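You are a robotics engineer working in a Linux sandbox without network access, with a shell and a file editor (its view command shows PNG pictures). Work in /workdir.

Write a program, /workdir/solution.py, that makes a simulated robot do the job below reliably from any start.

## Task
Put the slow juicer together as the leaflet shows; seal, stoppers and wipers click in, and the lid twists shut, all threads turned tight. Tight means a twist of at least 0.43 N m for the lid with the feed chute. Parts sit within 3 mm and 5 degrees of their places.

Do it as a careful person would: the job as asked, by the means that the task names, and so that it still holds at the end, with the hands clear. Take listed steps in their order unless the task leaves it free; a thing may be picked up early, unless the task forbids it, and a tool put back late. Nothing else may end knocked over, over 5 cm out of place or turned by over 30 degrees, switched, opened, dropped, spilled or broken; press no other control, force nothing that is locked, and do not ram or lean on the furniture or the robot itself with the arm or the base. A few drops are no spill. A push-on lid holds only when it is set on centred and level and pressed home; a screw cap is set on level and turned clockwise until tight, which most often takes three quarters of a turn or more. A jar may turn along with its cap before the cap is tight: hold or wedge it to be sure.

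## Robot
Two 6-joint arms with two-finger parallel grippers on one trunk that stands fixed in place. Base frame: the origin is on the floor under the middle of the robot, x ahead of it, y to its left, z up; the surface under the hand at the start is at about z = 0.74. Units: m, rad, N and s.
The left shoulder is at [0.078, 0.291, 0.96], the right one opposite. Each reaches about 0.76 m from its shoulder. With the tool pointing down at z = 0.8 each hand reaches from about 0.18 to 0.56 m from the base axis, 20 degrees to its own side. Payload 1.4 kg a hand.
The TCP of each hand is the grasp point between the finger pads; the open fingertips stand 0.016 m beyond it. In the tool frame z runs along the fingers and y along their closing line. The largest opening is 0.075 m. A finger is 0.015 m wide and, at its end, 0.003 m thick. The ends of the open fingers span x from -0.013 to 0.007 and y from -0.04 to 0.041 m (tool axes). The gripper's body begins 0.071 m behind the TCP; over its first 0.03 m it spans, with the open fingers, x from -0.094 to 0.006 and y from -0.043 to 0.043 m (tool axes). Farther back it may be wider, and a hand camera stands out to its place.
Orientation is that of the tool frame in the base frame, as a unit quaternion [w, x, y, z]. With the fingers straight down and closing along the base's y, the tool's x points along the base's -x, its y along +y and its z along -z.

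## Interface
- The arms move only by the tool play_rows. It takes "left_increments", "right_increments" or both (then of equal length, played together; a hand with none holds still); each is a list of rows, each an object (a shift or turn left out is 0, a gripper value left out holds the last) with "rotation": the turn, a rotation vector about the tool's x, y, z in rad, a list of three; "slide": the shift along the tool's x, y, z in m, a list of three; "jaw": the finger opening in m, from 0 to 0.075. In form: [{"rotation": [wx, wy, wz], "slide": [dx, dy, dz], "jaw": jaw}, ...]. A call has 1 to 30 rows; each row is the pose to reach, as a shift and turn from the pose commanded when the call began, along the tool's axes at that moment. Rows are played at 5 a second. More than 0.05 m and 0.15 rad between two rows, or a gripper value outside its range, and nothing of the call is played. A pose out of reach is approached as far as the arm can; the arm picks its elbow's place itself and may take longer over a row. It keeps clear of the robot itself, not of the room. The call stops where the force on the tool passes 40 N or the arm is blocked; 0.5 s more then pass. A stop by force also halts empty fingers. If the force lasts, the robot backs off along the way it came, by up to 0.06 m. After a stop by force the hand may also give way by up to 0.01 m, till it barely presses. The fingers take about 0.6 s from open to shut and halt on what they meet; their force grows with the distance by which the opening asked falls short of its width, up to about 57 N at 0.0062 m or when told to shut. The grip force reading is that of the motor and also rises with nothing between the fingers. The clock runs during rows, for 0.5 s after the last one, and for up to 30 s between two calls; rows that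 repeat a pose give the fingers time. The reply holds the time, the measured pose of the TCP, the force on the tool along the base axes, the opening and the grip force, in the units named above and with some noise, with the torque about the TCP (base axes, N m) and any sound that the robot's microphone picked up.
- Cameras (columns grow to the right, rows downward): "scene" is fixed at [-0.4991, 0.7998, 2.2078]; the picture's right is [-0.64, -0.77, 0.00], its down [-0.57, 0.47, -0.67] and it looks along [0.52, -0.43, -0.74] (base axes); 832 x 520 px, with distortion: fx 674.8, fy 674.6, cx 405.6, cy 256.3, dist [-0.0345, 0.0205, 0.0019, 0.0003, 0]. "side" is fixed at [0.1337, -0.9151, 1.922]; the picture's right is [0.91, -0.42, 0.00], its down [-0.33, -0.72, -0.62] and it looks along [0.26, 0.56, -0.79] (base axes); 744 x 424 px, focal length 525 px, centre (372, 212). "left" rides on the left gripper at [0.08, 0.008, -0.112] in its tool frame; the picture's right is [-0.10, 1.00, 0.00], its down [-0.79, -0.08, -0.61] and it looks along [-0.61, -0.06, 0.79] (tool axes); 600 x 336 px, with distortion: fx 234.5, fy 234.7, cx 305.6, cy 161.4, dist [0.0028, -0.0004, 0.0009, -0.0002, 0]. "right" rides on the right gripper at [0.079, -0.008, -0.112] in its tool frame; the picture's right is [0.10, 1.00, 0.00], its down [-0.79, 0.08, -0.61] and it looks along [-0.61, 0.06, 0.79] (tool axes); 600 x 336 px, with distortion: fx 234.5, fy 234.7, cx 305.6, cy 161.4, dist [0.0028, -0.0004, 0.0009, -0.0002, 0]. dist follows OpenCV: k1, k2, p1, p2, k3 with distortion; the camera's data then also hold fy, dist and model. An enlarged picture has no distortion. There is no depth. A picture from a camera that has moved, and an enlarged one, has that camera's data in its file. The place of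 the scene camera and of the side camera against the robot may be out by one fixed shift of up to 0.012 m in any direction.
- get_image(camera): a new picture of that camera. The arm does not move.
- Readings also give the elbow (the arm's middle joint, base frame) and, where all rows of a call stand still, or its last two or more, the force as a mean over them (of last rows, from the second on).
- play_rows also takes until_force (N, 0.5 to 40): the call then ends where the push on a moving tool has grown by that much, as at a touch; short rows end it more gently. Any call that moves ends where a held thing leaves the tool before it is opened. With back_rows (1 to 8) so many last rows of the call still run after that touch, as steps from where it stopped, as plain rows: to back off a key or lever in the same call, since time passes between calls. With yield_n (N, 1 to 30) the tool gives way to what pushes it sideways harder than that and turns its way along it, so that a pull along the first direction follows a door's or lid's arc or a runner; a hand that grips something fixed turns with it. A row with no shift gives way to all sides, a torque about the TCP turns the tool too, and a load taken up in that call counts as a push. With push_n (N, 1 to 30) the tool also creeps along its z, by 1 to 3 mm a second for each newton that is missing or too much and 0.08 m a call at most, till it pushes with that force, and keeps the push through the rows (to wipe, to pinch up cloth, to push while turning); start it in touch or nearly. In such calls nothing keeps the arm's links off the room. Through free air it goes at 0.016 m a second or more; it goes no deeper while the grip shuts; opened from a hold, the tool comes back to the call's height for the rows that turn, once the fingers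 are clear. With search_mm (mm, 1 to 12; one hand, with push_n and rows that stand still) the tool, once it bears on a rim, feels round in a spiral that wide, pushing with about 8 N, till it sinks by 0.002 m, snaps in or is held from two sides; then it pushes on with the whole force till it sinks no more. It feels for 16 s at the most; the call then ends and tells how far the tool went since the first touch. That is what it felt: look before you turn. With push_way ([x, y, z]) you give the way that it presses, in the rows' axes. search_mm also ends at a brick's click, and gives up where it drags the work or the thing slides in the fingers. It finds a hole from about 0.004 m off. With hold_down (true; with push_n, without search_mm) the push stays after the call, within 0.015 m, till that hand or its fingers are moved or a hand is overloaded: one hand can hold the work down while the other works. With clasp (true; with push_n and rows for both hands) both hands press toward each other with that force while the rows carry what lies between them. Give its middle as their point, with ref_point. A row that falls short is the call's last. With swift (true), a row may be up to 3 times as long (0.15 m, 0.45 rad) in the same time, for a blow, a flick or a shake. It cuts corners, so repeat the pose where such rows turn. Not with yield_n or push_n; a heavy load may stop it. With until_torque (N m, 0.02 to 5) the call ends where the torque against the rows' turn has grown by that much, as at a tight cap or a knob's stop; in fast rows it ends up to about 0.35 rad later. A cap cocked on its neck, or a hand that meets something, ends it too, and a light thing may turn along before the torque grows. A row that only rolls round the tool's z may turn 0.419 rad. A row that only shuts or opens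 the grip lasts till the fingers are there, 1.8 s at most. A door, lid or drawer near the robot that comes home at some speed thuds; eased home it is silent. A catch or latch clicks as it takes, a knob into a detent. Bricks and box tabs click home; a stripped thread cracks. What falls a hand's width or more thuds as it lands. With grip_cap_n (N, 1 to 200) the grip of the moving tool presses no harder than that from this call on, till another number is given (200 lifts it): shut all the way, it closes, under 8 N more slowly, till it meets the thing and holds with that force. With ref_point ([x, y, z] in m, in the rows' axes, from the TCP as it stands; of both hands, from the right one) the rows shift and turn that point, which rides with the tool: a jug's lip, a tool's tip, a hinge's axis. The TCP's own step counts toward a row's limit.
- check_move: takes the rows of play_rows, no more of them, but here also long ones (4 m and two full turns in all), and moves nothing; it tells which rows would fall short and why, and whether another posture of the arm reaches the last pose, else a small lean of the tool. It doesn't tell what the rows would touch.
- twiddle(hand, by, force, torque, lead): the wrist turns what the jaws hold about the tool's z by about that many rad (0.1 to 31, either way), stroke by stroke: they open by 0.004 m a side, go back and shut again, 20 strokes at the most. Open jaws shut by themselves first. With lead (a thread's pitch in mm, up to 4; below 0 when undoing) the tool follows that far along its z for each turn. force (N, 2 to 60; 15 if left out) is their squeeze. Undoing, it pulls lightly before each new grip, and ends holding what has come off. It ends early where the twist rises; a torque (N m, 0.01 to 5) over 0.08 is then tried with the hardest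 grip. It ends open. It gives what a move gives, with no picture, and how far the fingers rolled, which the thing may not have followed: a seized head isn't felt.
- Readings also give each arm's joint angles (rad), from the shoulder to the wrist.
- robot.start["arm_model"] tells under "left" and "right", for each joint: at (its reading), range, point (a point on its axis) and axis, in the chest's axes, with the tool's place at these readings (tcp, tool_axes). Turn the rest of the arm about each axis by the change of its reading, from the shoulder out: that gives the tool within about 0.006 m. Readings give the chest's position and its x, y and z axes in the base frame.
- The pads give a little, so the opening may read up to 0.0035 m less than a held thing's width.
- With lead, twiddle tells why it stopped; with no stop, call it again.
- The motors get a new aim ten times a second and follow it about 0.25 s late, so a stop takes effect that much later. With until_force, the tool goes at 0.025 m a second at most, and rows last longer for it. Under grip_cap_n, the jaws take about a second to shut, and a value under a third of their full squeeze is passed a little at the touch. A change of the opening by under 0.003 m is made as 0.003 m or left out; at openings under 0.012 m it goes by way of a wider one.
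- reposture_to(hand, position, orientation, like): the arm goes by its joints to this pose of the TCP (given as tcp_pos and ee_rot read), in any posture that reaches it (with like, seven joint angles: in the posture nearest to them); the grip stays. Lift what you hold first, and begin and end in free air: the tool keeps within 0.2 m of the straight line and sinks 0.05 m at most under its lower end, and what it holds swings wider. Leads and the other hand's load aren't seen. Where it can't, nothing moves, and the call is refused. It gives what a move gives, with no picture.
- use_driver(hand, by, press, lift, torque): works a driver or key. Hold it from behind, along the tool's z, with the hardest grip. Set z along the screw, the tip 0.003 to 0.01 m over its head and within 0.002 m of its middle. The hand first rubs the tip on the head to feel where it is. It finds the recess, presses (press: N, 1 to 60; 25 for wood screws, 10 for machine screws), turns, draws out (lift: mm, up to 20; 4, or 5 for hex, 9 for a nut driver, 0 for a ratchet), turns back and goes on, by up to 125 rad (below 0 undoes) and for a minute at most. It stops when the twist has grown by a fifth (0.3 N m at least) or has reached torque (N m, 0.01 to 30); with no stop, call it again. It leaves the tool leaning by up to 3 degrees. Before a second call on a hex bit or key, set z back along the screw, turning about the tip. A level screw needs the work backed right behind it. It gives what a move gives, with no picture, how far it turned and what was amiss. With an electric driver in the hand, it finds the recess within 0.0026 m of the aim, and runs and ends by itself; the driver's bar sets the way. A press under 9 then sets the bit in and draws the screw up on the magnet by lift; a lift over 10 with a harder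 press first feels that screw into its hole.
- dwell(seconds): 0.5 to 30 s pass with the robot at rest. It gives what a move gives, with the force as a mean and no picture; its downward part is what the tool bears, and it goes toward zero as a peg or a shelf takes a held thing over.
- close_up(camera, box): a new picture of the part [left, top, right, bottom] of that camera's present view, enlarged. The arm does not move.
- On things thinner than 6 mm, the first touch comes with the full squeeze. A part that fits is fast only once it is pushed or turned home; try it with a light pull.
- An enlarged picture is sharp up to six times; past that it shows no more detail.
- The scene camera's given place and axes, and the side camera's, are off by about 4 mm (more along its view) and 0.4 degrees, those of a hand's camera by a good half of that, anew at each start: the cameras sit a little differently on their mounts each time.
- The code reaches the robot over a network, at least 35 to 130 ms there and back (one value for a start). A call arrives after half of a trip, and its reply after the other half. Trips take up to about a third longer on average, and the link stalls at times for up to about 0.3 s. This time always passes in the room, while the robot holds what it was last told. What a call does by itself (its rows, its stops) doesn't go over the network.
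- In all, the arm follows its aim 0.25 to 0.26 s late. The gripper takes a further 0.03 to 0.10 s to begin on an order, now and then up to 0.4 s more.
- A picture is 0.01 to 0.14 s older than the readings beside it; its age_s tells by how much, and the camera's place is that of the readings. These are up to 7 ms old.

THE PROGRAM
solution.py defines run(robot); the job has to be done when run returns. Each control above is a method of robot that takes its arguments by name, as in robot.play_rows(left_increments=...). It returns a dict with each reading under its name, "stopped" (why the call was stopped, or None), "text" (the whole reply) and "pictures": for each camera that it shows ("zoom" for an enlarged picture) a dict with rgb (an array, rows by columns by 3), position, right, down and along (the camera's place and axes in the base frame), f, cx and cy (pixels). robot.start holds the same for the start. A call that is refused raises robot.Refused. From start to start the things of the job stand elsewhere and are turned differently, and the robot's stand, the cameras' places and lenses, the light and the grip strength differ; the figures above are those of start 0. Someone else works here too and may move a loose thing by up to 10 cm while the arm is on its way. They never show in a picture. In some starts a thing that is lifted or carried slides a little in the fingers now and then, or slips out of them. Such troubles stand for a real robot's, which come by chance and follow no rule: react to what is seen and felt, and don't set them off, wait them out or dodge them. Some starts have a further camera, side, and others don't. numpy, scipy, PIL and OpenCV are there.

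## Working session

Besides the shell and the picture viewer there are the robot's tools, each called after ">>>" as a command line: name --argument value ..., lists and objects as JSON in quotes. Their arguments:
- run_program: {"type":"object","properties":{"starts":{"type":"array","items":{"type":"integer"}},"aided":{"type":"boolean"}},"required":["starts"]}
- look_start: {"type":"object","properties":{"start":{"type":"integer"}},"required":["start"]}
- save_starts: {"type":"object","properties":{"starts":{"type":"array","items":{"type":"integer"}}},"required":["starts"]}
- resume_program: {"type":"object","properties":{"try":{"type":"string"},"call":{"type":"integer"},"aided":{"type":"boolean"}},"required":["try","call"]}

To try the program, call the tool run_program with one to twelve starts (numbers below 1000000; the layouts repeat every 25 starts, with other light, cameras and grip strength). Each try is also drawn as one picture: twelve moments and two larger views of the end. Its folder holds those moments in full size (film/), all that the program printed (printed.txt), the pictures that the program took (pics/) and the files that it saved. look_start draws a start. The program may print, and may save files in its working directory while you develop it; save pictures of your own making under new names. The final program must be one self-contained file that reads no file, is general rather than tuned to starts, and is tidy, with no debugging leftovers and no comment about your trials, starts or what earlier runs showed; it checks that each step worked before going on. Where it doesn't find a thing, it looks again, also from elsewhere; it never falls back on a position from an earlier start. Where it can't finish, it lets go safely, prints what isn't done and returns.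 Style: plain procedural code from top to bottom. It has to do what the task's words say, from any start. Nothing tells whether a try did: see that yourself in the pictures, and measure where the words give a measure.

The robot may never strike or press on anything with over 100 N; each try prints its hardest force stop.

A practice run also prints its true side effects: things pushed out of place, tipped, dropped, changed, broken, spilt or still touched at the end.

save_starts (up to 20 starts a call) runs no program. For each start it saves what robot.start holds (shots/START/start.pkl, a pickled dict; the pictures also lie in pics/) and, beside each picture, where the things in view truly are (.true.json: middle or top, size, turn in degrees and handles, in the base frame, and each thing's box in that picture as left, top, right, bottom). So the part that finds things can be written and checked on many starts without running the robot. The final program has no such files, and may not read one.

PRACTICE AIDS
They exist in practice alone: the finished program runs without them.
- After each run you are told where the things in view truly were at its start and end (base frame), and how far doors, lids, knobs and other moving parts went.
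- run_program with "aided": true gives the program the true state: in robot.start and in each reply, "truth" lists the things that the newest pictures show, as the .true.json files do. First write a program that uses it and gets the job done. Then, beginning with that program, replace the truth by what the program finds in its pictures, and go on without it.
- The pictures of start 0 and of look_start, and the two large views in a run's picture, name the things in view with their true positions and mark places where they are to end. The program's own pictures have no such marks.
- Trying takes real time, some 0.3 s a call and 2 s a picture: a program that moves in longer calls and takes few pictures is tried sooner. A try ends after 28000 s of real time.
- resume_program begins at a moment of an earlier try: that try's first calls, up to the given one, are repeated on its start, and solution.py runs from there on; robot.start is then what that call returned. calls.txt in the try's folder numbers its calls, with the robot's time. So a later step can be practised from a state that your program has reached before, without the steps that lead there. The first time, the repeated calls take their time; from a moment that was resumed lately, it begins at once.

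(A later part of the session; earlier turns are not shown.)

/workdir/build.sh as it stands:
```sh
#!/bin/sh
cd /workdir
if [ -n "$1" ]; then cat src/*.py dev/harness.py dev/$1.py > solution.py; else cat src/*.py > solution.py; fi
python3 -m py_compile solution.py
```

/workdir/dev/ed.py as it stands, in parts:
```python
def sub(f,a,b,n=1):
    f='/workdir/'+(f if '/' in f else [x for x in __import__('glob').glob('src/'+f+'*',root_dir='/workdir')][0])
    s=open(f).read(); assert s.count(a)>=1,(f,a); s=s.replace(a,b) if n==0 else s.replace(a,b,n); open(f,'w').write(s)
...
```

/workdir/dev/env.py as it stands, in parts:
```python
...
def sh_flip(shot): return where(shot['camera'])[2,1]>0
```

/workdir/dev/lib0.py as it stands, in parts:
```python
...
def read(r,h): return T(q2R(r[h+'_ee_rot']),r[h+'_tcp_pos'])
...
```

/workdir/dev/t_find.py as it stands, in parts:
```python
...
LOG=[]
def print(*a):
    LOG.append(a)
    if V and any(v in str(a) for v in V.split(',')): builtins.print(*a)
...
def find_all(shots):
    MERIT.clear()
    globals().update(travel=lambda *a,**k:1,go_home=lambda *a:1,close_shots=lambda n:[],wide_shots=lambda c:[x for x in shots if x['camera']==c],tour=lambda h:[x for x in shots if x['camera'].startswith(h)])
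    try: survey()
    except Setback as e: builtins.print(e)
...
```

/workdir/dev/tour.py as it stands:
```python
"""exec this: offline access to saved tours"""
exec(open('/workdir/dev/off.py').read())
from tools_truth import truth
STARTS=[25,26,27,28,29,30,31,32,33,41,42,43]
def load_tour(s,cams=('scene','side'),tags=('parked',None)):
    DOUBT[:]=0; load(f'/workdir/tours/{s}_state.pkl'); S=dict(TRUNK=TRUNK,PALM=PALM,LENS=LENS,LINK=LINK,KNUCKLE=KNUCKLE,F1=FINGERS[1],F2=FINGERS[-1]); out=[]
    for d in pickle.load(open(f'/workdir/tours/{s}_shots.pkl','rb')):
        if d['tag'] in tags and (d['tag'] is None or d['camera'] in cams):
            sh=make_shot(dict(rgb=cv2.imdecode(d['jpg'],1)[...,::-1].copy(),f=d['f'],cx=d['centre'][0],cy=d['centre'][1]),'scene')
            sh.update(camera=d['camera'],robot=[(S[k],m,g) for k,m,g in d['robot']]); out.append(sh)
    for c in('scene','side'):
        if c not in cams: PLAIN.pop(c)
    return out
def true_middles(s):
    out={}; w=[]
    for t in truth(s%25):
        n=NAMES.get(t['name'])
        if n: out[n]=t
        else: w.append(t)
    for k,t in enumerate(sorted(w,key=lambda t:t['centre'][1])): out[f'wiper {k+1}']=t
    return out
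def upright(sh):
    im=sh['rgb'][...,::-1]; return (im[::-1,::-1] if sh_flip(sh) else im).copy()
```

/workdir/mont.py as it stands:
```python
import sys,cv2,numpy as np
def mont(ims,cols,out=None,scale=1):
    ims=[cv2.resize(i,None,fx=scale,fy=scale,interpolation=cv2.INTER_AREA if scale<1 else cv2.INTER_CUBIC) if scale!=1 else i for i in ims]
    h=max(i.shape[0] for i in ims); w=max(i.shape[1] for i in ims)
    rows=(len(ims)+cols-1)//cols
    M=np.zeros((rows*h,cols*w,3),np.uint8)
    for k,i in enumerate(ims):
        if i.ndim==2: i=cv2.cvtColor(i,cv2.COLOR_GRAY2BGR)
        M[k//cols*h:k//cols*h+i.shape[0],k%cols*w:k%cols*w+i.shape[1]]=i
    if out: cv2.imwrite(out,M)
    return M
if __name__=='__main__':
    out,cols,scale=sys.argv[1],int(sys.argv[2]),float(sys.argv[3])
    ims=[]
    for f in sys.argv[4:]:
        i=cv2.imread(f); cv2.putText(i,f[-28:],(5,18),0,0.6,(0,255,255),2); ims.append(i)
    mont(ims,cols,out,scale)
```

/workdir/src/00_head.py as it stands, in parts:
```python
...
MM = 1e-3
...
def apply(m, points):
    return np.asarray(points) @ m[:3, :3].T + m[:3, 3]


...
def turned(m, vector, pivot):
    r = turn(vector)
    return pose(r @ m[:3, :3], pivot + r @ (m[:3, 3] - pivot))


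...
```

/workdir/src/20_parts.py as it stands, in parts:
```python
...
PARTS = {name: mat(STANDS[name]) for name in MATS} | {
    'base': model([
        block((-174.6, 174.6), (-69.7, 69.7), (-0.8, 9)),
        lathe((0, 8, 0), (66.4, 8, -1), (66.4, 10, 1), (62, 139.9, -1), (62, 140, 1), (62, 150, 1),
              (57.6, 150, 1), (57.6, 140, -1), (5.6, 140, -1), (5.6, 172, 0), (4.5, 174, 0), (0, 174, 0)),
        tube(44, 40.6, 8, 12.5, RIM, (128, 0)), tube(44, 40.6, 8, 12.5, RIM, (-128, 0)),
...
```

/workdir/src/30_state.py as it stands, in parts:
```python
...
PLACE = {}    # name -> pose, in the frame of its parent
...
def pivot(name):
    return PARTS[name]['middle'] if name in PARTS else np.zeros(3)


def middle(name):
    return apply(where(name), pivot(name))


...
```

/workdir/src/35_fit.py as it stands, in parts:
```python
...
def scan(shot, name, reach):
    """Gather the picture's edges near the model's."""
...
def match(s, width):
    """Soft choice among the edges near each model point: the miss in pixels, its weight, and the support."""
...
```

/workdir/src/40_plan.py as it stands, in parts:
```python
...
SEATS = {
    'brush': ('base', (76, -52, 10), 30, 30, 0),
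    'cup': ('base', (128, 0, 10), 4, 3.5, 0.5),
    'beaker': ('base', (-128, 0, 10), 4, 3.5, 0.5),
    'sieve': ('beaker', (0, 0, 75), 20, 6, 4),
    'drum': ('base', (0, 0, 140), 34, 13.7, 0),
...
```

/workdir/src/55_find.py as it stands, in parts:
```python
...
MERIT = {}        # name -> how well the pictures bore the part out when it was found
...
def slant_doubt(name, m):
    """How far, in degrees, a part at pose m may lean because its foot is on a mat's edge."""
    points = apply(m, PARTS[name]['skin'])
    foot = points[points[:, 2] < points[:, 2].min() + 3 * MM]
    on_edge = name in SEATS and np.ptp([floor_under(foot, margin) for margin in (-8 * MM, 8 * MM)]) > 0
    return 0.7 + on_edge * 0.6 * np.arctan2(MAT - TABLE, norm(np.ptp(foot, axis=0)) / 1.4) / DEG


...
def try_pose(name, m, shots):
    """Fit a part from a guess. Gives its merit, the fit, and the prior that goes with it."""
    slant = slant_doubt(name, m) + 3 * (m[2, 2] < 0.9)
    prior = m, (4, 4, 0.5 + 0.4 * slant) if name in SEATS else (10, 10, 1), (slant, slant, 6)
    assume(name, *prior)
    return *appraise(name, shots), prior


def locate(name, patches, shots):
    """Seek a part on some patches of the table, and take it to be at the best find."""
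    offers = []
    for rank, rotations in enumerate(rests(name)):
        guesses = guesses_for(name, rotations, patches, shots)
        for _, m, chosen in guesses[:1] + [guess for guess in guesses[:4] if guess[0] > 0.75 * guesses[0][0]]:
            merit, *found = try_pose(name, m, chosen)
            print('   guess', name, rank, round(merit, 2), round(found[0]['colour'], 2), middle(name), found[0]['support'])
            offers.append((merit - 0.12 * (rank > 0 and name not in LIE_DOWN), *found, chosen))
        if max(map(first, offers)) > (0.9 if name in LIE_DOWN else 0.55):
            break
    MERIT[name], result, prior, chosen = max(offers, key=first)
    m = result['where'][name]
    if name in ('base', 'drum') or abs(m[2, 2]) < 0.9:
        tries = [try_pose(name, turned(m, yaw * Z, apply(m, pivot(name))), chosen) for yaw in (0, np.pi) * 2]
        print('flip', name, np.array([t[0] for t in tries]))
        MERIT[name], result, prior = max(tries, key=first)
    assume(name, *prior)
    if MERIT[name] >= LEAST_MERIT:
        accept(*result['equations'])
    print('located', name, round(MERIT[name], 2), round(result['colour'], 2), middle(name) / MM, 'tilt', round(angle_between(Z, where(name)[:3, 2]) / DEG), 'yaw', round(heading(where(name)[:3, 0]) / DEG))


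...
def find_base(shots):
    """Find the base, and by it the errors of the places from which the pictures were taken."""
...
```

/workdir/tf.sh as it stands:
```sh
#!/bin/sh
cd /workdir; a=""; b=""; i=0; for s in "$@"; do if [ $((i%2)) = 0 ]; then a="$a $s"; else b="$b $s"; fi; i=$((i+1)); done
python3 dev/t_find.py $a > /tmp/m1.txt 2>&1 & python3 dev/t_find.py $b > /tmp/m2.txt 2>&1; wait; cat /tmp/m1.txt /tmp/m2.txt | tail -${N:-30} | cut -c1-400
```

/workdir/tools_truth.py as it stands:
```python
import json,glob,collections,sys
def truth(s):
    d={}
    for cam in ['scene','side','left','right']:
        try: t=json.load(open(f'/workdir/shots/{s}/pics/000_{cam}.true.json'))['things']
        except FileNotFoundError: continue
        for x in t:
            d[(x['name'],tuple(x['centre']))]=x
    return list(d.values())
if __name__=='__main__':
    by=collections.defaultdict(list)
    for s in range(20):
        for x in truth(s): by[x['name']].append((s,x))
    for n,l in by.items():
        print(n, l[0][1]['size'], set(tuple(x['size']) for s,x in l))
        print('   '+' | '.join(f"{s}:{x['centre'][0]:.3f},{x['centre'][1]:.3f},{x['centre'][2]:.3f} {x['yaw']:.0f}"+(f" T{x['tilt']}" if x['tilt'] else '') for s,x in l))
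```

```bash
cd /workdir && cat src/75_press* src/80_twist* src/90_run* dev/harness.py dev/m7.py dev/t_find.py
```

```text
# ---------------------------------------------------------------- clicking parts home

HARDEST = 32


def choose_touch(name, hands):
    """The best way to press on a part with the fingertips: cost, hand, and its pose in the part's frame."""
    touches, things = TOUCHES[name], obstacles([name])
    tools = where(name) @ touches['tool']
    offers = []
    for hand in hands:
        costs = effort(hand, along(tools, Z, [-0.005, 0.04])) + 4 * (touches['tilt'][:, None] - 5 * DEG) ** 2
        costs = np.where(touches['valid'], costs + 0.1 * angles_for(hand, tools)[..., 5] ** 2, np.inf)
        offers += [(cost, hand, index) for index, cost in np.ndenumerate(costs) if cost < np.inf]
    for cost, hand, index in sorted(offers):
        home = shifted(tools[index], -on_seat(name)[2, 3] * Z)
        if (slack(aim_for(hand, angles_for(hand, home), HARDEST)) > 0.03
                and clearance(along(home, Z, [0, 0.02]), touches['width'][0], things).min() > MM):
            return hand, touches['tool'][index]
    raise Setback(f'no hand can press on the {name}')


def snaps():
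    return ' '.join(HEARD).count('snap')


def press(jobs, tremble):
    """Press on parts, harder and harder, till they click; jobs give each hand's part and its pose in that part's frame."""
    def goals(height):
        return {hand: shifted(where(name) @ touch, height * Z) for hand, (name, touch) in jobs.items()}

    def push(hands, low, high):
        forces = np.r_[np.linspace(low, high, int(abs(high - low) / 2.5) + 2), high, high]
        if not follow({hand: [spots[hand]] * len(forces) for hand in hands}, down=forces, tremble=tremble):
            raise Setback('the press was stopped')
        print('  push', high, {h: (off_target(h, goals(0)[h]) / MM, LINE['reply'][h + '_ft_force']) for h in hands})

    set_jaws({hand: TOUCHES[name]['width'][0] for hand, (name, _) in jobs.items()}, grip_cap_n=200)
    for hand, goal in goals(0.03).items():
        travel(hand, goal)
    for _ in range(4):
        settle(goals(5 * MM))
        for hand, (name, _) in jobs.items():
            look_in(name, eyes(hand) + eyes(other(hand)) * (len(jobs) == 1))
        if max(norm(off_target(hand, m)[:2]) for hand, m in goals(0).items()) < 1.8 * MM:
            break
    glide(goals(0), 0.002, tremble=0.7)
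    spots, force = {hand: WANT[hand] for hand in jobs}, 4
    push(jobs, 0, force)
    while snaps() < len(jobs) and force < HARDEST:
        for hand in jobs:
            push([hand], force, force + 4)
        force += 4
    push(jobs, force, 3)
    withdraw(list(jobs), 0.03)


def click_in(names):
    """Press one part home, or two that balance each other."""
    names = sorted(names, key=lambda name: -middle(name)[1])
    for tremble in (0, 0.5):
        jobs = {}
        for name, choice in zip(names, [HANDS] if len(names) == 1 else [[hand] for hand in HANDS]):
            hand, touch = choose_touch(name, choice)
            jobs[hand] = name, touch
        print('CLICK', {h: (n, (where(n) @ t)[:3, 2]) for h, (n, t) in jobs.items()})
        if len(jobs) == 1:
            watch(other(hand), name, [shifted(where(name) @ touch, height * Z) for height in (0, 0.04, -0.06)])
        press(jobs, tremble)
        for name in names:
            loosen(name, (0.7, 0.7, 2), 1.5)
            check_seat(name, MM)
        go_home(*sorted(HANDS, key=lambda hand: hand not in jobs))
        if snaps() >= len(names):
            break
    if snaps() < len(names) and max(on_seat(name)[2, 3] for name in names) > 0.8 * MM:
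        raise Setback(f'the {names[0]} does not click in')
    for name in names:
        take_as_seated(name)

# ---------------------------------------------------------------- twisting the lid shut

TWIST = 0.8
STEP = 5 * DEG


def best_stroke():
    """The grip on the lid's chute that can turn it farthest: the hand, its pose in the lid's frame, and the angle."""
    grips, things, m = GRIPS['lid'], obstacles(['lid']), where('lid')
    costs = grip_costs('lid', m, 0.01)
    runs = np.stack([np.roll(costs, k, -1) for k in range(13)], -1)
    scores = np.maximum.accumulate(runs, -1) - 0.2 * np.arange(13)
    for hand, kind, k, count in zip(*np.unravel_index(np.argsort(scores, None)[:200], scores.shape)):
        tools = m @ grips['tool'][kind, k - np.arange(count + 1)]
        if (count > 1 and np.abs(np.diff(angles_for(HANDS[hand], tools), axis=0)).max() < 0.5
                and clearance(tools, WIDEST, things).min() > 5 * MM):
            return HANDS[hand], grips['tool'][kind, k], count * 10 * DEG
    raise Setback('no hand can turn the lid')


def stroke(hand, span):
    """Turn the held lid clockwise by span, in steps too small to strain it. Tells whether it has become tight."""
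    start, axis = where(hand), where('lid')[:3, 3]

    def lead(ahead, twist):
        """Aim ahead of where the lid stands; gives how far it followed."""
        before = -turn_of(where(hand) @ inverse(start))[2]
        goal = shifted(turned(start, -(before + ahead) * Z, axis), (where(hand) - start)[2, 3] * Z)
        if not follow({hand: [angles_for(hand, goal)] * 2}, tremble=0.7, down=[4], twist=twist):
            raise Setback('the hand was stopped at the lid')
        w = np.linalg.solve(jacobian(hand, ANGLES[hand]).T, STIFFNESS * (AIM[hand] - TRIM[hand] - ANGLES[hand]))
        print('  turn', round(-turn_of(where(hand) @ inverse(start))[2] / DEG, 1), 'z', round((where(hand) - start)[2, 3] / MM, 1), 'w', w[[0, 1, 2, 5]], 'M', LINE['reply'][hand + '_moment'][2], twist)
        return -turn_of(where(hand) @ inverse(start))[2] - before

    done, stalls = lead(0, 0), 0
    while done < span - STEP and stalls < 4:
        gain = lead(0, TWIST) if stalls else lead(STEP, 0)
        done += gain
        stalls = stalls + 1 if gain < (0.6 if stalls else 1.5) * DEG else int(stalls > 0 and gain < 2 * DEG)
    lead(0, 0)
    return stalls == 4


def twist_lid():
    hand, grip, span = best_stroke()
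    print('STROKE', hand, span / DEG, (where('lid') @ grip)[:3, 2])
    reach_for('lid', {hand: grip}, 0.065)
    for _ in range(12):
        set_jaws({hand: 0.0}, grip_cap_n=200)
        print('width', OPENING[hand] / MM)
        tight = stroke(hand, span)
        set_jaws({hand: WIDEST})
        loosen('lid', (0.3, 0.3, 1), 0.5)
        look_in('lid', eyes(hand) + fixed_cameras())
        print('LID', tight, on_seat('lid')[:3, 3] / MM, turn_of(on_seat('lid')) / DEG)
        if tight:
            break
        turned_by = -turn_of(where(hand) @ inverse(where('lid') @ grip))[2]
        follow({hand: [angles_for(hand, turned(where('lid') @ grip, -angle * Z, where('lid')[:3, 3]))
                       for angle in np.linspace(turned_by, 0, int(turned_by / 0.07) + 2)]}, tremble=0.5)
        settle({hand: where('lid') @ grip})
    withdraw([hand], 0.05)
    go_home(hand)
    if not tight:
        raise Setback('the lid does not become tight')

# ---------------------------------------------------------------- the job

STEPS = [('base',), ('brush',), ('cup',), ('beaker',), ('sieve',), ('drum',), ('seal',), ('juice stopper', 'pulp stopper'),
         ('frame',), ('wiper 1',), ('wiper 2',), ('strainer',), ('auger',), ('lid',), ('funnel',), ('pusher',)]
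ATTEMPTS = 7


def get_clear():
    """Draw the hands up and away from whatever they are at; a held part comes along."""
    for hand in HANDS:
        WANT[hand], name = ANGLES[hand], held_by(hand)
        if name:
            review_grip(hand)
        if not held_by(hand):
            LOAD[hand] = 0.0
            follow({hand: [WANT[hand]] * 3}, jaws={hand: OPENING[hand] + 6 * MM})
    for hand in HANDS:
        name, things = held_by(hand), obstacles()
        for _ in range(5):
            tool = tool_at(hand, WANT[hand])
            above = shifted(tool, 0.025 * Z) if name else backed_off(tool, 0.025)
            if clearance([tool], OPENING[hand], things, name) > 0.012 or slack(angles_for(hand, above)) < 0.03:
                break
            follow({hand: straight(hand, above, 0.009)}, tremble=0.7)


def do_step(names):
    if names == ('base',):
        return place_base()
    for name in names:
        set_in(name)
    if names[0] in TOUCHES:
        click_in(names)
    if names == ('lid',):
        twist_lid()


def put_all_aside():
    for hand in filter(held_by, HANDS):
        put_aside(hand)


def carry_out(names):
    """Do a step; after a setback, look the table over and try again. Tells whether it is done."""
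    for notes in (HEARD, TRIED, DOUBTED):
        notes.clear()
    for attempt in range(ATTEMPTS):
        try:
            if attempt:
                get_clear()
            if attempt or not MERIT:
                survey()
            if attempt % 2 == 0:
                put_all_aside()
            do_step(names)
            return True
        except Setback as setback:
            print(f'Setback: {setback}.')
    return False


def give_up(steps):
    """Let go safely, and tell what is not done."""
    for action in (get_clear, put_all_aside, lambda: go_home(*HANDS)):
        try:
            action()
        except Setback as setback:
            print(f'Setback: {setback}.')
    print('Not done:', ', '.join(name for names in steps for name in names))


def run(robot):
    begin(robot)
    for hand in HANDS:
        see_fingers(hand)
    for number, names in enumerate(STEPS):
        if not carry_out(names):
            return give_up(STEPS[number:])
    print('The juicer is put together.')

# ================= dev harness
import os,sys,time,json,pickle,re,glob,traceback,builtins
np.set_printoptions(precision=2, suppress=True, linewidth=220)
cv2.setNumThreads(1)
sys.path.insert(0,'/workdir')
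_s=open('/workdir/dev/env.py').read(); exec(_s[_s.index('NAMES='):])
from tools_truth import truth as _truth
_m=re.search(r'start(\d+)',os.getcwd()); START=int(_m.group(1)) if _m else 0
_log=open('log.txt','a',buffering=1); N={'call':0,'ov':0,'t':0}; _T0=time.time()
def print(*a): builtins.print(f"[{N['call']} {N['t']:.0f}]",*a,file=_log)
class Spy:
    def __init__(s,r): s.r=r; s.start=r.start; s.Refused=r.Refused
    def __getattr__(s,n):
        def f(**k):
            r=getattr(s.r,n)(**k); N['call']+=1; N['t']=r.get('t',N['t'])
            x=[(a,b) for a,b in r.items() if not a.startswith(('left_','right_','chest')) and a not in('t','text','truth','pictures','stopped') and 'joints allow' not in a]
            if n not in('close_up','check_move') and (r.get('stopped') or x): print('  !!',n,r.get('stopped'),str(x)[:300])
            if n=='check_move' and 'would' in r['text']: print('  check:',r['text'][:130])
            if 'truth' in r: N['truth']=r['truth']
            return r
        return f
_measure=measure
def measure(views,*a,**k):
    b={n:where(n) for _,n in views}; r=_measure(views,*a,**k); names=list(dict.fromkeys(n for _,n in views))
    shots=list({id(s):s for s,_ in views if s}.values())
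    if DRAW and shots:
        os.makedirs('views',exist_ok=True)
        pickle.dump(dict(where={n:where(n) for n in PLACE},support=r,shots=[dict(camera=s['camera'],f=s['f'],centre=s['centre'],size=s['size'],jpg=cv2.imencode('.jpg',s['rgb'][...,::-1],[1,97,cv2.IMWRITE_JPEG_SAMPLING_FACTOR,cv2.IMWRITE_JPEG_SAMPLING_FACTOR_444])[1],names=[n for x,n in views if x is s]) for s in shots],
            state={k:dict(globals()[k]) for k in('PLACE','PARENT','ANGLES','OPENING','OFFSETS')}),open(f"views/{N['ov']+1:03d}.pkl",'wb'))
        N['ov']+=1; os.makedirs('ov',exist_ok=True)
        ims=[draw(s,[n for x,n in views if x is s],size=400,label=f"{N['ov']} {s['camera']}") for s in shots[:4]]
        cv2.imwrite(f"ov/{N['ov']:03d}.jpg",np.hstack(ims))
    print(f"  ov{N['ov']}",','.join(s['camera'][:2] for s in shots),' '.join(f"{n}:{r[n]:.2f}"+(f"{((middle(n)-apply(b[n],pivot(n)))/MM).round(1)}" if len(names)<4 else '') for n in names if r[n] is not None))
    return r
DRAW=True
STATE=['PLACE','PARENT','OFFSETS','ANGLES','OPENING','AIM','WANT','TRIM','LOAD','ADRIFT','PLAIN','MOUNT']
def checkpoint(tag):
    call('dwell',seconds=0.5); os.makedirs('/workdir/ck',exist_ok=True); dump(tag,f"/workdir/ck/{START}_{N['t']:.1f}_{os.path.basename(os.getcwd())[:3]}.pkl"); print('CHECKPOINT',tag,'call',N['call'])
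def dump(tag,f):
    d={k:globals()[k] for k in STATE if k!='PLAIN'}; d['PLAIN']={c:{a:b for a,b in p.items() if a!='robot'} for c,p in PLAIN.items()}
    d['DOUBT']={(a,b):DOUBT[np.ix_(SLOT[a],SLOT[b])] for a in SLOT for b in SLOT}; d['N']={k:v for k,v in N.items() if k!='truth'}; d['tag']=tag; d['reply']={k:v for k,v in LINE['reply'].items() if k not in('pictures','truth')}
    pickle.dump(d,open(f,'wb'))
def restore(robot):
    r=robot.start; fs=glob.glob(f'/workdir/ck/{START}_*.pkl'); fs=sorted(fs,key=lambda f:abs(float(f.split('_')[-2])-r['t']))[:8]; ds=[pickle.load(open(f,'rb')) for f in fs]
    d=min(ds,key=lambda d:sum(norm(np.subtract(d['reply'][h+'_tcp_pos'],r[h+'_tcp_pos'])) for h in HANDS)+0.002*abs(d['reply']['t']-r['t']))
    for k in STATE:
        if k in d: globals()[k].clear(); globals()[k].update(d[k])
    for (a,b),v in d['DOUBT'].items():
        if a in SLOT and b in SLOT: DOUBT[np.ix_(SLOT[a],SLOT[b])]=v
    for h in HANDS: LOAD.setdefault(h,0.0)
    if 'left mat' not in PLACE: dev_mats()
    N.update(d['N']); LINE.update(robot=robot,reply=r); print('RESTORED',d['tag'],d['reply']['t'],r['t'],[np.subtract(d['reply'][h+'_tcp_pos'],r[h+'_tcp_pos'])/MM for h in HANDS]); return d['tag']
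def dev_mats():
    tr=_truth(START%25); w=min([t for t in tr if t['name']=='silicone wiper'],key=lambda t:t['centre'][1]); b=[t for t in tr if 'brush' in t['name']][0]
    for n,t,a,o in(('left mat',w,90,(167,116)),('right mat',b,0,(171,-68))): assume(n,standing([*t['centre'][:2],TABLE],(t['yaw']+a)*DEG)@pose(None,[o[0]*MM,o[1]*MM,0]),(3,3,0.3),(0.1,0.1,1))
def truth_init():
    tr=_truth(START%25); T=truth_poses(tr); tilt={NAMES.get(t['name']):t['tilt'] for t in tr}
    f=f'/workdir/dev/al{START%25}.pkl'
    for t in tr:
        n=NAMES.get(t['name'])
        if n in LIE_DOWN and t['tilt']>50 and globals().get('MOCK'): T[n]=(n,t)
    if os.path.exists(f) and not globals().get('MOCK'):
        for n,m in pickle.load(open(f,'rb'))['place'].items():
            if n in PARTS and (n=='lid' or tilt.get(n)): T[n]=m
    dev_mats()
    if 'lid' not in T: T['lid']=resting('lid',np.eye(3),apply(where('right mat'),[0.2,0.11,0]))
    for n,m in T.items():
        if type(m) is tuple: T[n]=resting(n,turn(np.random.default_rng(START+int(os.environ.get('SEED',0))).uniform(0,6.28)*Z)@turn(m[1]['tilt']*DEG*Y),np.array(m[1]['centre']))
    for n,m in T.items(): assume(n,m,(4,4,3 if tilt.get(n) else 1),(6,6,3) if tilt.get(n) or n=='lid' else (0.7,0.7,3))
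def tool_pose(hand,x,y,z,az,tilt): return pose(turn(SIDE[hand]*az*DEG*Z)@turn(-tilt*DEG*Y)@np.diag([-1.,1,-1]),[x,SIDE[hand]*y,z])
def dev_survey():
    for h in HANDS: see_fingers(h)
    names=[n for n in PARTS if n in PLACE]
    look(['base'],fixed_cameras())
    for k,p in enumerate([(0.27,0.36,0.98,0,-8),(0.47,0.40,0.97,10,14),(0.30,0.17,1.02,-35,10),(0.27,0.45,1.04,5,25)]):
        follow({h:in_steps(h,[WANT[h],joints(h,tool_pose(h,*p))]) for h in HANDS})
        for h in HANDS:
            shots=[enlarge(h+' camera',b) for b in([10,0,310,168],[290,0,590,168])]
            measure([(s,n) for n in names for s in shots])
    print('offsets',[OFFSETS[h]/np.r_[[DEG]*6,[MM]*3,DEG,DEG] for h in HANDS])
def guard(f):
    def run(robot):
        try: f(Spy(robot))
        except Exception: traceback.print_exc(file=_log); dump('fail','fail.pkl'); builtins.print('FAILED',traceback.format_exc().strip().split(chr(10))[-1][:150])
        print('END real',round(time.time()-_T0),'cpu',round(time.process_time()))
    return run
def calib_views(names,count,dist=(0.2,0.26,0.32)):
    rng=np.random.default_rng(1)
    for h in HANDS:
        travel(other(h),tool_pose(other(h),0.3,0.45,1.0,20,10)); seen=[]
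        for k in range(count):
            n=names[k%len(names)]; tools,ways=view_poses(h,middle(n)+0.02*Z*(n=='base'),dist); q=angles_for(h,tools)
            c=np.minimum(effort(h,tools[:,None]),np.inf)*0.1+0.03*norm(q-ANGLES[h])+rng.random(len(q))*0.1+((tools@PLACE[h+' camera'])[:,0,3]<0.13)*9
            if seen: c-=np.min([norm(ways-w) for w in seen],0)
            for i in np.argsort(c)[:200]:
                if clearance([tools[i]],WIDEST,obstacles()).min()>0.019 and travel(h,tools[i],False): break
            seen.append(ways[i]); call('dwell',seconds=0.5); loosen(h,0.5,0.15)
            look(names,eyes(h))
        go_home(h)
def dev_lying(name,hand):
    p=middle(name); p[2]=0.755; aim_camera(hand,p[None]+np.zeros((2,1)),distances=(0.2,),skip=[name]); shots=[shoot(c,p[None],0.03) for c in eyes(hand)+fixed_cameras()]
    t=rest_tilts(name)[1]; s=best_guess(name,[(resting(name,turn(a*DEG*Z)@turn(t*Y),p),4,12) for a in range(0,360,30)],shots[:1])
    print('lying',s,where(name)[:3,2]); measure([(x,name) for x in shots])
def dev_reseat():
    if not N.get('v2') and 'drum' in PARENT:
        N['v2']=1; PLACE['base']=shifted(PLACE['base'],0.0015*Z); loosen('base',1,0.2)
        for n in SEATS:
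            if n in PARENT: m=on_seat(n); assume(n,seat_of(n)@standing(0.0015*Z*('stopper' in n),heading(m[:3,0])),0.5,0.4)
STATE+=['MERIT']
_survey=survey
def survey():
    _survey()
    if not N.get('surveyed'): N['surveyed']=1; checkpoint('survey')
_Setback_init=Setback.__init__
def _init(s,*a): _Setback_init(s,*a); N['sb']=N.get('sb',0)+1; dump('fail',f"fail{N['sb']}.pkl"); builtins.print(f"[{N['call']}] setback:",*a)
Setback.__init__=_init
@guard
def run(robot):
    tag='survey'
    if robot.start['t']>0: tag=restore(robot)
    else:
        begin(robot)
        for h in HANDS: see_fingers(h)
    for names in STEPS[[s[0] for s in STEPS].index(tag)+1 if tag!='survey' else 0:]:
        if not carry_out(names): give_up([names]); builtins.print('GAVE UP',names); return
        checkpoint(names[0])
        if names[0]==UNTIL: break
    builtins.print('DONE',N['t'])
UNTIL='pusher'
exec(open('/workdir/dev/tour.py').read())
import builtins
V=os.environ.get('V'); CAMS=tuple(os.environ.get('CAMS','scene,side').split(','))
LOG=[]
def print(*a):
    LOG.append(a)
    if V and any(v in str(a) for v in V.split(',')): builtins.print(*a)
N={}
def find_all(shots):
    MERIT.clear()
    globals().update(travel=lambda *a,**k:1,go_home=lambda *a:1,close_shots=lambda n:[],wide_shots=lambda c:[x for x in shots if x['camera']==c],tour=lambda h:[x for x in shots if x['camera'].startswith(h)])
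    try: survey()
    except Setback as e: builtins.print(e)
for s in map(int,sys.argv[1:]):
    shots=load_tour(s,CAMS); t0=time.time(); LOG.clear(); find_all(shots); TM=true_middles(s); sup={a[1]:a[2] for a in LOG if a[0]=='located'}
    T=truth_poses(truth(s%25)); names=[n for n in TM if n in PLACE and 'wiper' not in n]
    tm=lambda n:apply(T[n],pivot(n)) if TM[n]['tilt']<30 and 'wiper' not in n else np.array(TM[n]['centre'])
    A=np.array([middle(n) for n in names]); B=np.array([tm(n) for n in names]); w=np.ones(len(A))
    for _ in range(5):
        ca,cb=np.average(A,0,w),np.average(B,0,w); R=Rotation.align_vectors(B-cb,A-ca,w)[0].as_matrix(); e=norm((A-ca)@R.T+cb-B); w=1/(1+(e/0.004)**2)
    out=[]
    for n in PARTS:
        if n not in PLACE: out.append(f'{n}:MISSING({sup.get(n)})'); continue
        if n not in TM:
            if sup[n]<0.5: out.append(f'{n}:s{sup[n]}')
            continue
        p=(middle(n)-ca)@R.T+cb; e=min(norm(p-tm(k)) for k in TM if k[:5]==n[:5] and (k==n or 'wiper' in n))/MM
        tilt=np.degrees(np.arccos((R@where(n)[:3,2])[2])); et=abs(tilt-(90 if n=='brush' else TM[n]['tilt']))
        ey=abs(wrap(heading(where(n)[:3,2*(n=='brush')])-heading(T[n][:3,2*(n=='brush')]),LOOKS.get(n,360)*DEG))/DEG if n in LOOKS or n=='base' else 0
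        if e>4+4*(n=="brush") or et>4 or ey>6+6*("wiper" in n) or sup[n]<0.5: out.append(f'{n}:s{sup[n]} e{e:.0f} t{tilt:.0f}/{TM[n]["tilt"]} y{ey:.0f}')
    b=(middle('brush')-ca)@R.T+cb-tm('brush'); out.append(f'brush off {(b/MM).round(1)}')
    builtins.print(s,f'{time.time()-t0:.0f}s',((cb-ca)/MM).round(),' | '.join(out),flush=True)
    put('base',base_course()[-1])
    for sym in (LOOKS,FITS): c,mv=cheapest_move('brush',sym); builtins.print('    brush plan',round(c,2),mv and [angle_between(-Z,(m@mv['grip'])[:3,2])//DEG for m in (where('brush'),mv['goal'])],end='')
    builtins.print(); 0 and pickle.dump(dict(PLACE=PLACE,DOUBT=DOUBT,OFFSETS=OFFSETS,merit={a[1]:a[2:] for a in LOG if a[0]=='located'},flips=[a for a in LOG if a[0]=='flip']),open(f'/workdir/tours/{s}_found.pkl','wb'))
```

```bash
cd /workdir && cat dev/ed.py && python3 - <<'E'
from dev.ed import *
sub('55',"""        tries = [try_pose(name, turned(m, yaw * Z, apply(m, pivot(name))), chosen) for yaw in (0, np.pi) * 2]
        print('flip', name, np.array([t[0] for t in tries]))
        MERIT[name], result, prior = max(tries, key=first)
""","""        tries = [try_pose(name, turned(m, yaw * Z, apply(m, pivot(name))), chosen) for yaw in (0, np.pi, np.pi)]
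        print('flip', name, MERIT[name], np.array([t[0] for t in tries]))
        MERIT[name], result, prior = max(tries + [(MERIT[name], result, prior)], key=first)
""")
sub('55',"""    slant = slant_doubt(name, m) + 3 * (m[2, 2] < 0.9)
    prior = m, (4, 4, 0.5 + 0.4 * slant) if name in SEATS else (10, 10, 1), (slant, slant, 6)
""","""    slant = slant_doubt(name, m) + 3 * (m[2, 2] < 0.9) if name in SEATS else 0.15 + 0.4 * (name == 'base')
    prior = m, (4, 4, 0.5 + 0.4 * slant) if name in SEATS else (10, 10, 0.7), (slant, slant, 6)
""")
E
./build.sh m8; V=brush,mat CAMS=scene N=70 ./tf.sh 30 31 2>&1 | cut -c1-200
```

```text
def sub(f,a,b,n=1):
    f='/workdir/'+(f if '/' in f else [x for x in __import__('glob').glob('src/'+f+'*',root_dir='/workdir')][0])
    s=open(f).read(); assert s.count(a)>=1,(f,a); s=s.replace(a,b) if n==0 else s.replace(a,b,n); open(f,'w').write(s)
def cut(f,a,b,new):
    f='/workdir/'+(f if '/' in f else [x for x in __import__('glob').glob('src/'+f+'*',root_dir='/workdir')][0])
    s=open(f).read(); i=s.index(a); j=s.index(b,i) if b else len(s); open(f,'w').write(s[:i]+new+s[j:])
survey  ['left mat', 'right mat', 'sieve', 'cup', 'strainer', 'funnel', 'auger', 'seal', 'juice stopper', 'pulp stopper', 'wiper 1', 'wiper 2', 'brush', 'frame', 'pusher', 'beaker', 'drum', 'lid']
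   guess left mat 0 0.71 0.57 [0.58 0.37 0.75] [0.66 0.33 0.52 0.71 0.37 0.77 0.4  0.41]
   guess left mat 0 0.71 0.58 [0.58 0.37 0.75] [0.44 0.43 0.73 0.42 0.47 0.68 0.42 0.63]
   guess left mat 0 0.71 0.58 [0.58 0.37 0.75] [0.78 0.41 0.38 0.3  0.67 0.52 0.37 0.71]
located left mat 0.71 0.57 [575.59 375.77 751.13] tilt 0 yaw 1
   guess right mat 0 0.44 0.4 [ 0.58 -0.34  0.75] [0.54 0.17 0.32 0.56 0.38 0.37 0.32 0.02]
   guess right mat 0 0.55 0.39 [ 0.58 -0.34  0.75] [0.46 0.33 0.29 0.49 0.53 0.56 0.49 0.27]
   guess right mat 0 0.47 0.44 [ 0.58 -0.34  0.75] [0.58 0.84 0.23 0.21 0.07 0.06 0.39 0.59]
located right mat 0.55 0.39 [ 572.53 -339.61  749.2 ] tilt 0 yaw -4
   guess brush 0 0.86 0.69 [ 0.41 -0.26  0.76] [0.59 0.69 0.65 0.15 0.68 0.71 0.75 0.69]
   guess brush 0 0.88 0.7 [ 0.41 -0.26  0.76] [0.73 0.73 0.51 0.73 0.74 0.67 0.72 0.3 ]
   guess brush 0 0.77 0.53 [ 0.41 -0.26  0.76] [0.62 0.59 0.69 0.53 0.69 0.42 0.42 0.71]
   guess brush 0 0.78 0.67 [ 0.41 -0.29  0.75] [0.74 0.61 0.49 0.51 0.56 0.56]
flip brush 0.8755441388262696 [0.87 0.76 0.69]
located brush 0.88 0.7 [ 408.15 -262.65  759.57] tilt 89 yaw 170
30 45s [-3.  1. -0.] brush off [ 0.3 -0.3 -4.8]
    brush plan 2.29 [np.float64(18.0), np.float64(69.0)]    brush plan 2.16 [np.float64(26.0), np.float64(64.0)]
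survey  ['left mat', 'right mat', 'sieve', 'cup', 'strainer', 'funnel', 'auger', 'seal', 'juice stopper', 'pulp stopper', 'wiper 1', 'wiper 2', 'brush', 'frame', 'pusher', 'beaker', 'drum', 'lid']
   guess left mat 0 0.65 0.5 [0.53 0.31 0.75] [0.72 0.32 0.35 0.53 0.47 0.55 0.38 0.72]
   guess left mat 0 0.73 0.47 [0.53 0.31 0.75] [0.54 0.53 0.73 0.57 0.7  0.67 0.52 0.5 ]
located left mat 0.73 0.47 [526.42 315.1  750.03] tilt 0 yaw 1
   guess right mat 0 0.72 0.44 [ 0.55 -0.39  0.75] [0.67 0.62 0.4  0.35 0.63 0.73 0.57 0.68]
   guess right mat 0 0.73 0.47 [ 0.55 -0.39  0.75] [0.68 0.59 0.73 0.6  0.7  0.68 0.43 0.46]
   guess right mat 0 0.73 0.47 [ 0.55 -0.39  0.75] [0.68 0.59 0.68 0.44 0.44 0.59 0.74 0.69]
   guess right mat 0 0.68 0.45 [ 0.57 -0.39  0.75] [0.6  0.27 0.37 0.63 0.66 0.69 0.44 0.55]
located right mat 0.73 0.47 [ 549.24 -395.5   750.83] tilt 0 yaw 6
   guess brush 0 0.93 0.71 [ 0.37 -0.35  0.76] [0.81 0.73 0.71 0.35 0.84 0.67 0.68]
   guess brush 0 0.95 0.71 [ 0.37 -0.35  0.76] [0.74 0.76 0.35 0.71 0.67 0.81 0.8 ]
   guess brush 0 0.93 0.71 [ 0.38 -0.35  0.76] [0.84 0.7  0.35 0.7  0.8  0.73 0.65]
   guess brush 0 0.82 0.5 [ 0.37 -0.35  0.76] [0.63 0.68 0.72 0.73 0.45 0.72 0.61]
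   guess brush 0 0.82 0.48 [ 0.37 -0.35  0.76] [0.63 0.47 0.61 0.69 0.73 0.71 0.73]
flip brush 0.9463644578487405 [0.94 0.69 0.82]
located brush 0.95 0.71 [ 370.69 -347.18  759.28] tilt 90 yaw -154
31 47s [-5.  3. -0.] brush off [ 0.6 -0.3 -4.8]
    brush plan 2.81 [np.float64(20.0), np.float64(69.0)]    brush plan 2.71 [np.float64(20.0), np.float64(69.0)]
```

```bash
cd /workdir && cat dev/tour.py | cut -c1-260 && sed -n '/^NAMES=/,$p' dev/env.py | cut -c1-260
```

```text
"""exec this: offline access to saved tours"""
exec(open('/workdir/dev/off.py').read())
from tools_truth import truth
STARTS=[25,26,27,28,29,30,31,32,33,41,42,43]
def load_tour(s,cams=('scene','side'),tags=('parked',None)):
    DOUBT[:]=0; load(f'/workdir/tours/{s}_state.pkl'); S=dict(TRUNK=TRUNK,PALM=PALM,LENS=LENS,LINK=LINK,KNUCKLE=KNUCKLE,F1=FINGERS[1],F2=FINGERS[-1]); out=[]
    for d in pickle.load(open(f'/workdir/tours/{s}_shots.pkl','rb')):
        if d['tag'] in tags and (d['tag'] is None or d['camera'] in cams):
            sh=make_shot(dict(rgb=cv2.imdecode(d['jpg'],1)[...,::-1].copy(),f=d['f'],cx=d['centre'][0],cy=d['centre'][1]),'scene')
            sh.update(camera=d['camera'],robot=[(S[k],m,g) for k,m,g in d['robot']]); out.append(sh)
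    for c in('scene','side'):
        if c not in cams: PLAIN.pop(c)
    return out
def true_middles(s):
    out={}; w=[]
    for t in truth(s%25):
        n=NAMES.get(t['name'])
        if n: out[n]=t
        else: w.append(t)
    for k,t in enumerate(sorted(w,key=lambda t:t['centre'][1])): out[f'wiper {k+1}']=t
    return out
def upright(sh):
    im=sh['rgb'][...,::-1]; return (im[::-1,::-1] if sh_flip(sh) else im).copy()
NAMES={'juicer motor base':'base','juice beaker':'beaker','foam sieve':'sieve','pulp cup':'cup','cleaning brush':'brush','juicing drum':'drum','wiper frame':'frame','steel strainer':'strainer','auger':'auger','feed funnel':'funnel','food pusher':'pusher','shaf
def campose(p):
    R=np.array([p['right'],p['down'],p['along']]).T; u,s,v=np.linalg.svd(R); return pose(u@v,p['position'])
def truth_poses(tr):
    out={}; w=0
    for t in tr:
        n=NAMES.get(t['name'])
        if n is None: w+=1; n=f'wiper {w}'
        c=np.array(t['centre']); R=turn(Z*t['yaw']*DEG); mid=np.array([0,0,t['size'][2]/2])
        if n=='brush': R=R@np.array([[0,-1,0],[0,0,-1],[1,0,0.]]); mid=np.array([0.004,0,0.0625])
        if n=='base': mid[1]=0.003
        if n=='drum': mid[1]=0.005
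        if n=='lid': mid[2]=0.032
        out[n]=pose(R,c-R@mid)
    return out
def draw(shot,names,crop=True,size=450,label='',raw=False):
    im=shot['rgb'][...,::-1].copy(); pts=[]
    for n in names:
        s=scan(shot,n,0.002)
        if s: pts.append((s['pixels'],match(s,0)[3]))
    if not pts: return np.zeros((size,size,3),np.uint8)
    a=np.vstack([p for p,w in pts]); c=(a.min(0)+a.max(0))/2; r=(a.max(0)-a.min(0)).max()/2*1.12+6
    if not crop: c=shot['size']/2; r=c.max()
    k=size/(2*r); A=np.array([[k,0,size/2-k*c[0]],[0,k,size/2-k*c[1]]]); im=cv2.warpAffine(im,A,(size,size),flags=cv2.INTER_CUBIC)
    for p,w in [] if raw else pts:
        for q,x in zip(p@A[:,:2].T+A[:,2],w): cv2.circle(im,(int(q[0]*16),int(q[1]*16)),17,(255,255,0) if x>0.3 else (0,0,255),-1,cv2.LINE_AA,4)
    if sh_flip(shot): im=im[::-1,::-1].copy()
    cv2.putText(im,label,(4,14),0,0.5,(255,0,255),2); return im
def rd(r,h): q=r[h+'_ee_rot']; return pose(Rotation.from_quat([*q[1:],q[0]]).as_matrix(),r[h+'_tcp_pos'])
def saveP(): json.dump(P,open('/workdir/dev/P.json','w'))
def add_robot(sh,r,campose_,own=None):
    for h in HANDS:
        M=rd(r,h); mine=h==own
        sol=hand_solids(M,r[h+'_opening'])+([] if mine else [(LENS,M)]+arm_solids(h,joints(h,M)[0]))
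        sh['robot']+=[(p,np.linalg.inv(m)@campose_,0.001 if mine else 0.012) for p,m in sol]
def sh_flip(shot): return where(shot['camera'])[2,1]>0
```

```bash
cd /workdir && cat > dev/t_cal.py <<'E'
# per-view calibration quality after the survey: mean support of all parts in each view
src=open('/workdir/dev/t_find.py').read(); exec(src[:src.index('for s in map')])
for s in map(int,sys.argv[1:]):
    shots=load_tour(s,CAMS); LOG.clear(); find_all(shots); row=[]
    for cam in dict.fromkeys(x['camera'] for x in shots):
        sup=[match(sc,0)[3] for x in shots if x['camera']==cam for n in PARTS if n in PLACE for sc in [scan(x,n,0.002)] if sc]
        row.append(f"{cam[0]}{cam[-1]}:{np.concatenate(sup).mean():.2f}")
    builtins.print(s,' '.join(row),'min merit',sorted((round(v,2),k) for k,v in MERIT.items())[:3],flush=True)
    if os.environ.get('PIC'):
        ims=[]
        for x in [x for x in shots if x['camera'].startswith(os.environ['PIC'])][::2][:9]:
            im=x['rgb'][...,::-1].copy()
            for n in PARTS:
                sc=n in PLACE and scan(x,n,0.002)
                if sc:
                    for q,w in zip(sc['pixels'],match(sc,0)[3]): cv2.circle(im,(int(q[0]*16),int(q[1]*16)),17,(255,255,0) if w>0.3 else (0,0,255),-1,cv2.LINE_AA,4)
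            ims.append(cv2.resize(im[::-1,::-1] if sh_flip(x) else im,(600,336)))
        ims+=[ims[0]*0]*(9-len(ims)); cv2.imwrite('v/a.png',np.vstack([np.hstack(ims[k:k+3]) for k in(0,3,6)]))
E
(CAMS=scene PIC=right python3 dev/t_cal.py 30 25 26 27 28 30 > /tmp/c1.txt 2>&1 & CAMS=scene python3 dev/t_cal.py 29 31 32 33 41 42 43 >/tmp/c2.txt 2>&1; wait; cat /tmp/c1.txt /tmp/c2.txt | sed 's/np.float64//g' | cut -c1-250)
```

```text
30 se:0.56 l0:0.54 l1:0.58 l2:0.50 l3:0.51 l4:0.53 l5:0.66 r0:0.47 r1:0.56 r2:0.51 r3:0.57 r4:0.53 r5:0.63 min merit [((0.55), 'right mat'), ((0.56), 'funnel'), ((0.59), 'beaker')]
25 se:0.63 l0:0.48 l1:0.50 l2:0.51 l3:0.48 l4:0.48 l5:0.50 r0:0.55 r1:0.59 r2:0.57 r3:0.59 r4:0.57 r5:0.57 min merit [((0.64), 'drum'), ((0.64), 'funnel'), ((0.66), 'frame')]
26 se:0.62 l0:0.60 l1:0.60 l2:0.56 l3:0.65 l4:0.57 l5:0.64 r0:0.58 r1:0.52 r2:0.51 r3:0.56 r4:0.54 r5:0.67 min merit [((0.55), 'funnel'), ((0.57), 'auger'), ((0.62), 'beaker')]
27 se:0.60 l0:0.56 l1:0.57 l2:0.58 l3:0.62 l4:0.60 l5:0.68 r0:0.58 r1:0.60 r2:0.58 r3:0.60 r4:0.57 r5:0.65 min merit [((0.61), 'funnel'), ((0.69), 'beaker'), ((0.71), 'base')]
28 se:0.58 l0:0.57 l1:0.59 l2:0.57 l3:0.62 l4:0.59 l5:0.63 r0:0.57 r1:0.54 r2:0.51 r3:0.57 r4:0.54 r5:0.63 min merit [((0.55), 'funnel'), ((0.62), 'beaker'), ((0.64), 'drum')]
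30 se:0.57 l0:0.56 l1:0.59 l2:0.52 l3:0.58 l4:0.54 l5:0.67 r0:0.28 r1:0.56 r2:0.51 r3:0.58 r4:0.53 r5:0.62 min merit [((0.53), 'funnel'), ((0.55), 'beaker'), ((0.59), 'lid')]
29 se:0.64 l0:0.60 l1:0.58 l2:0.58 l3:0.59 l4:0.60 l5:0.69 r0:0.60 r1:0.53 r2:0.55 r3:0.57 r4:0.52 r5:0.59 min merit [((0.62), 'funnel'), ((0.67), 'cup'), ((0.68), 'auger')]
31 se:0.63 l0:0.53 l1:0.56 l2:0.51 l3:0.57 l4:0.52 l5:0.70 r0:0.58 r1:0.58 r2:0.57 r3:0.62 r4:0.57 r5:0.66 min merit [((0.58), 'drum'), ((0.62), 'funnel'), ((0.63), 'strainer')]
32 se:0.56 l0:0.55 l1:0.61 l2:0.54 l3:0.61 l4:0.54 l5:0.61 r0:0.54 r1:0.52 r2:0.54 r3:0.58 r4:0.54 r5:0.64 min merit [((0.53), 'funnel'), ((0.62), 'beaker'), ((0.66), 'drum')]
33 se:0.59 l0:0.57 l1:0.61 l2:0.55 l3:0.64 l4:0.62 l5:0.66 r0:0.56 r1:0.51 r2:0.54 r3:0.55 r4:0.53 r5:0.62 min merit [((0.6), 'funnel'), ((0.61), 'auger'), ((0.64), 'beaker')]
41 se:0.60 l0:0.63 l1:0.65 l2:0.65 l3:0.63 l4:0.62 l5:0.70 r0:0.56 r1:0.56 r2:0.50 r3:0.57 r4:0.56 r5:0.61 min merit [((0.59), 'funnel'), ((0.63), 'beaker'), ((0.65), 'right mat')]
the drum is not to be seen
42 se:0.54 l0:0.38 l1:0.26 l2:0.58 l3:0.60 l4:0.56 l5:0.66 r0:0.55 r1:0.59 r2:0.53 r3:0.58 r4:0.58 r5:0.60 min merit [((0.41), 'drum'), ((0.56), 'strainer'), ((0.57), 'frame')]
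43 se:0.56 l0:0.50 l1:0.58 l2:0.55 l3:0.60 l4:0.57 l5:0.68 r0:0.56 r1:0.55 r2:0.54 r3:0.53 r4:0.54 r5:0.61 min merit [((0.56), 'beaker'), ((0.56), 'right mat'), ((0.57), 'funnel')]
```

```bash
cd /workdir && cat > dev/t_base.py <<'E'
src=open('/workdir/dev/t_find.py').read(); exec(src[:src.index('for s in map')])
_m=measure
def measure(v,*a,**k):
    r=_m(v,*a,**k); row.append(f"{v[0][0]['camera'][0]}{v[0][0]['camera'][-1]}:{r['base'] or 0:.2f}"); return r
for s in map(int,sys.argv[1:]):
  for rep in range(int(os.environ.get('REP',3))):
    shots=load_tour(s,CAMS); LOG.clear(); MERIT.clear(); row=[]; t0=time.time(); find_base(shots)
    builtins.print(s,f'{time.time()-t0:.0f}s',[(a[3],a[6]) for a in LOG if 'guess' in a[0]][:2],[a[2:] for a in LOG if a[0]=='flip'][0],' '.join(row),round(MERIT['base'],2),middle('base')/MM,flush=True)
E
(CAMS=scene python3 dev/t_base.py 30 > /tmp/c1.txt 2>&1 & CAMS=scene python3 dev/t_base.py 42 >/tmp/c2.txt 2>&1; wait; cat /tmp/c1.txt /tmp/c2.txt | sed 's/np.float64//g;s/array//g' | cut -c1-330)
```

```text
30 6s [((0.69), ([0.57, 0.57])), ((0.69), ([0.57, 0.56]))] ((0.6945346427995781), ([0.69, 0.65, 0.65])) se:0.82 l0:0.76 l1:0.52 l2:0.54 l3:0.52 l4:0.49 l5:0.60 r0:0.51 r1:0.49 r2:0.88 r3:0.62 r4:0.53 r5:0.49 0.66 [589.1   32.   827.38]
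30 6s [((0.69), ([0.57, 0.56])), ((0.69), ([0.56, 0.57]))] ((0.6946154842576263), ([0.69, 0.65, 0.65])) se:0.84 l0:0.76 l1:0.52 l2:0.54 l3:0.52 l4:0.49 l5:0.60 r0:0.51 r1:0.49 r2:0.89 r3:0.62 r4:0.53 r5:0.48 0.66 [589.53  32.31 827.43]
30 6s [((0.69), ([0.56, 0.57])), ((0.69), ([0.57, 0.57]))] ((0.6938709556198618), ([0.69, 0.65, 0.65])) se:0.80 l0:0.76 l1:0.52 l2:0.54 l3:0.52 l4:0.49 l5:0.60 r0:0.51 r1:0.49 r2:0.89 r3:0.61 r4:0.53 r5:0.48 0.66 [588.65  32.06 827.39]
42 7s [((0.62), ([0.53, 0.54])), ((0.63), ([0.54, 0.54]))] ((0.626014286184674), ([0.62, 0.51, 0.52])) se:0.61 l0:0.57 l1:0.62 l2:0.58 l3:0.62 l4:0.52 l5:0.60 r0:0.58 r1:0.67 r2:0.54 r3:0.63 r4:0.58 r5:0.75 0.7 [509.29  -3.82 827.44]
42 7s [((0.62), ([0.53, 0.54])), ((0.62), ([0.53, 0.52]))] ((0.6213646467604733), ([0.59, 0.56, 0.57])) se:0.58 l0:0.57 l1:0.62 l2:0.58 l3:0.62 l4:0.53 l5:0.81 r0:0.58 r1:0.67 r2:0.54 r3:0.64 r4:0.57 r5:0.75 0.7 [509.01  -3.8  827.45]
42 7s [((0.62), ([0.54, 0.53])), ((0.6), ([0.53, 0.47]))] ((0.6216805063328565), ([0.62, 0.53, 0.54])) se:0.57 l0:0.57 l1:0.62 l2:0.58 l3:0.62 l4:0.53 l5:0.81 r0:0.58 r1:0.67 r2:0.54 r3:0.63 r4:0.57 r5:0.75 0.7 [509.27  -3.82 827.44]
```

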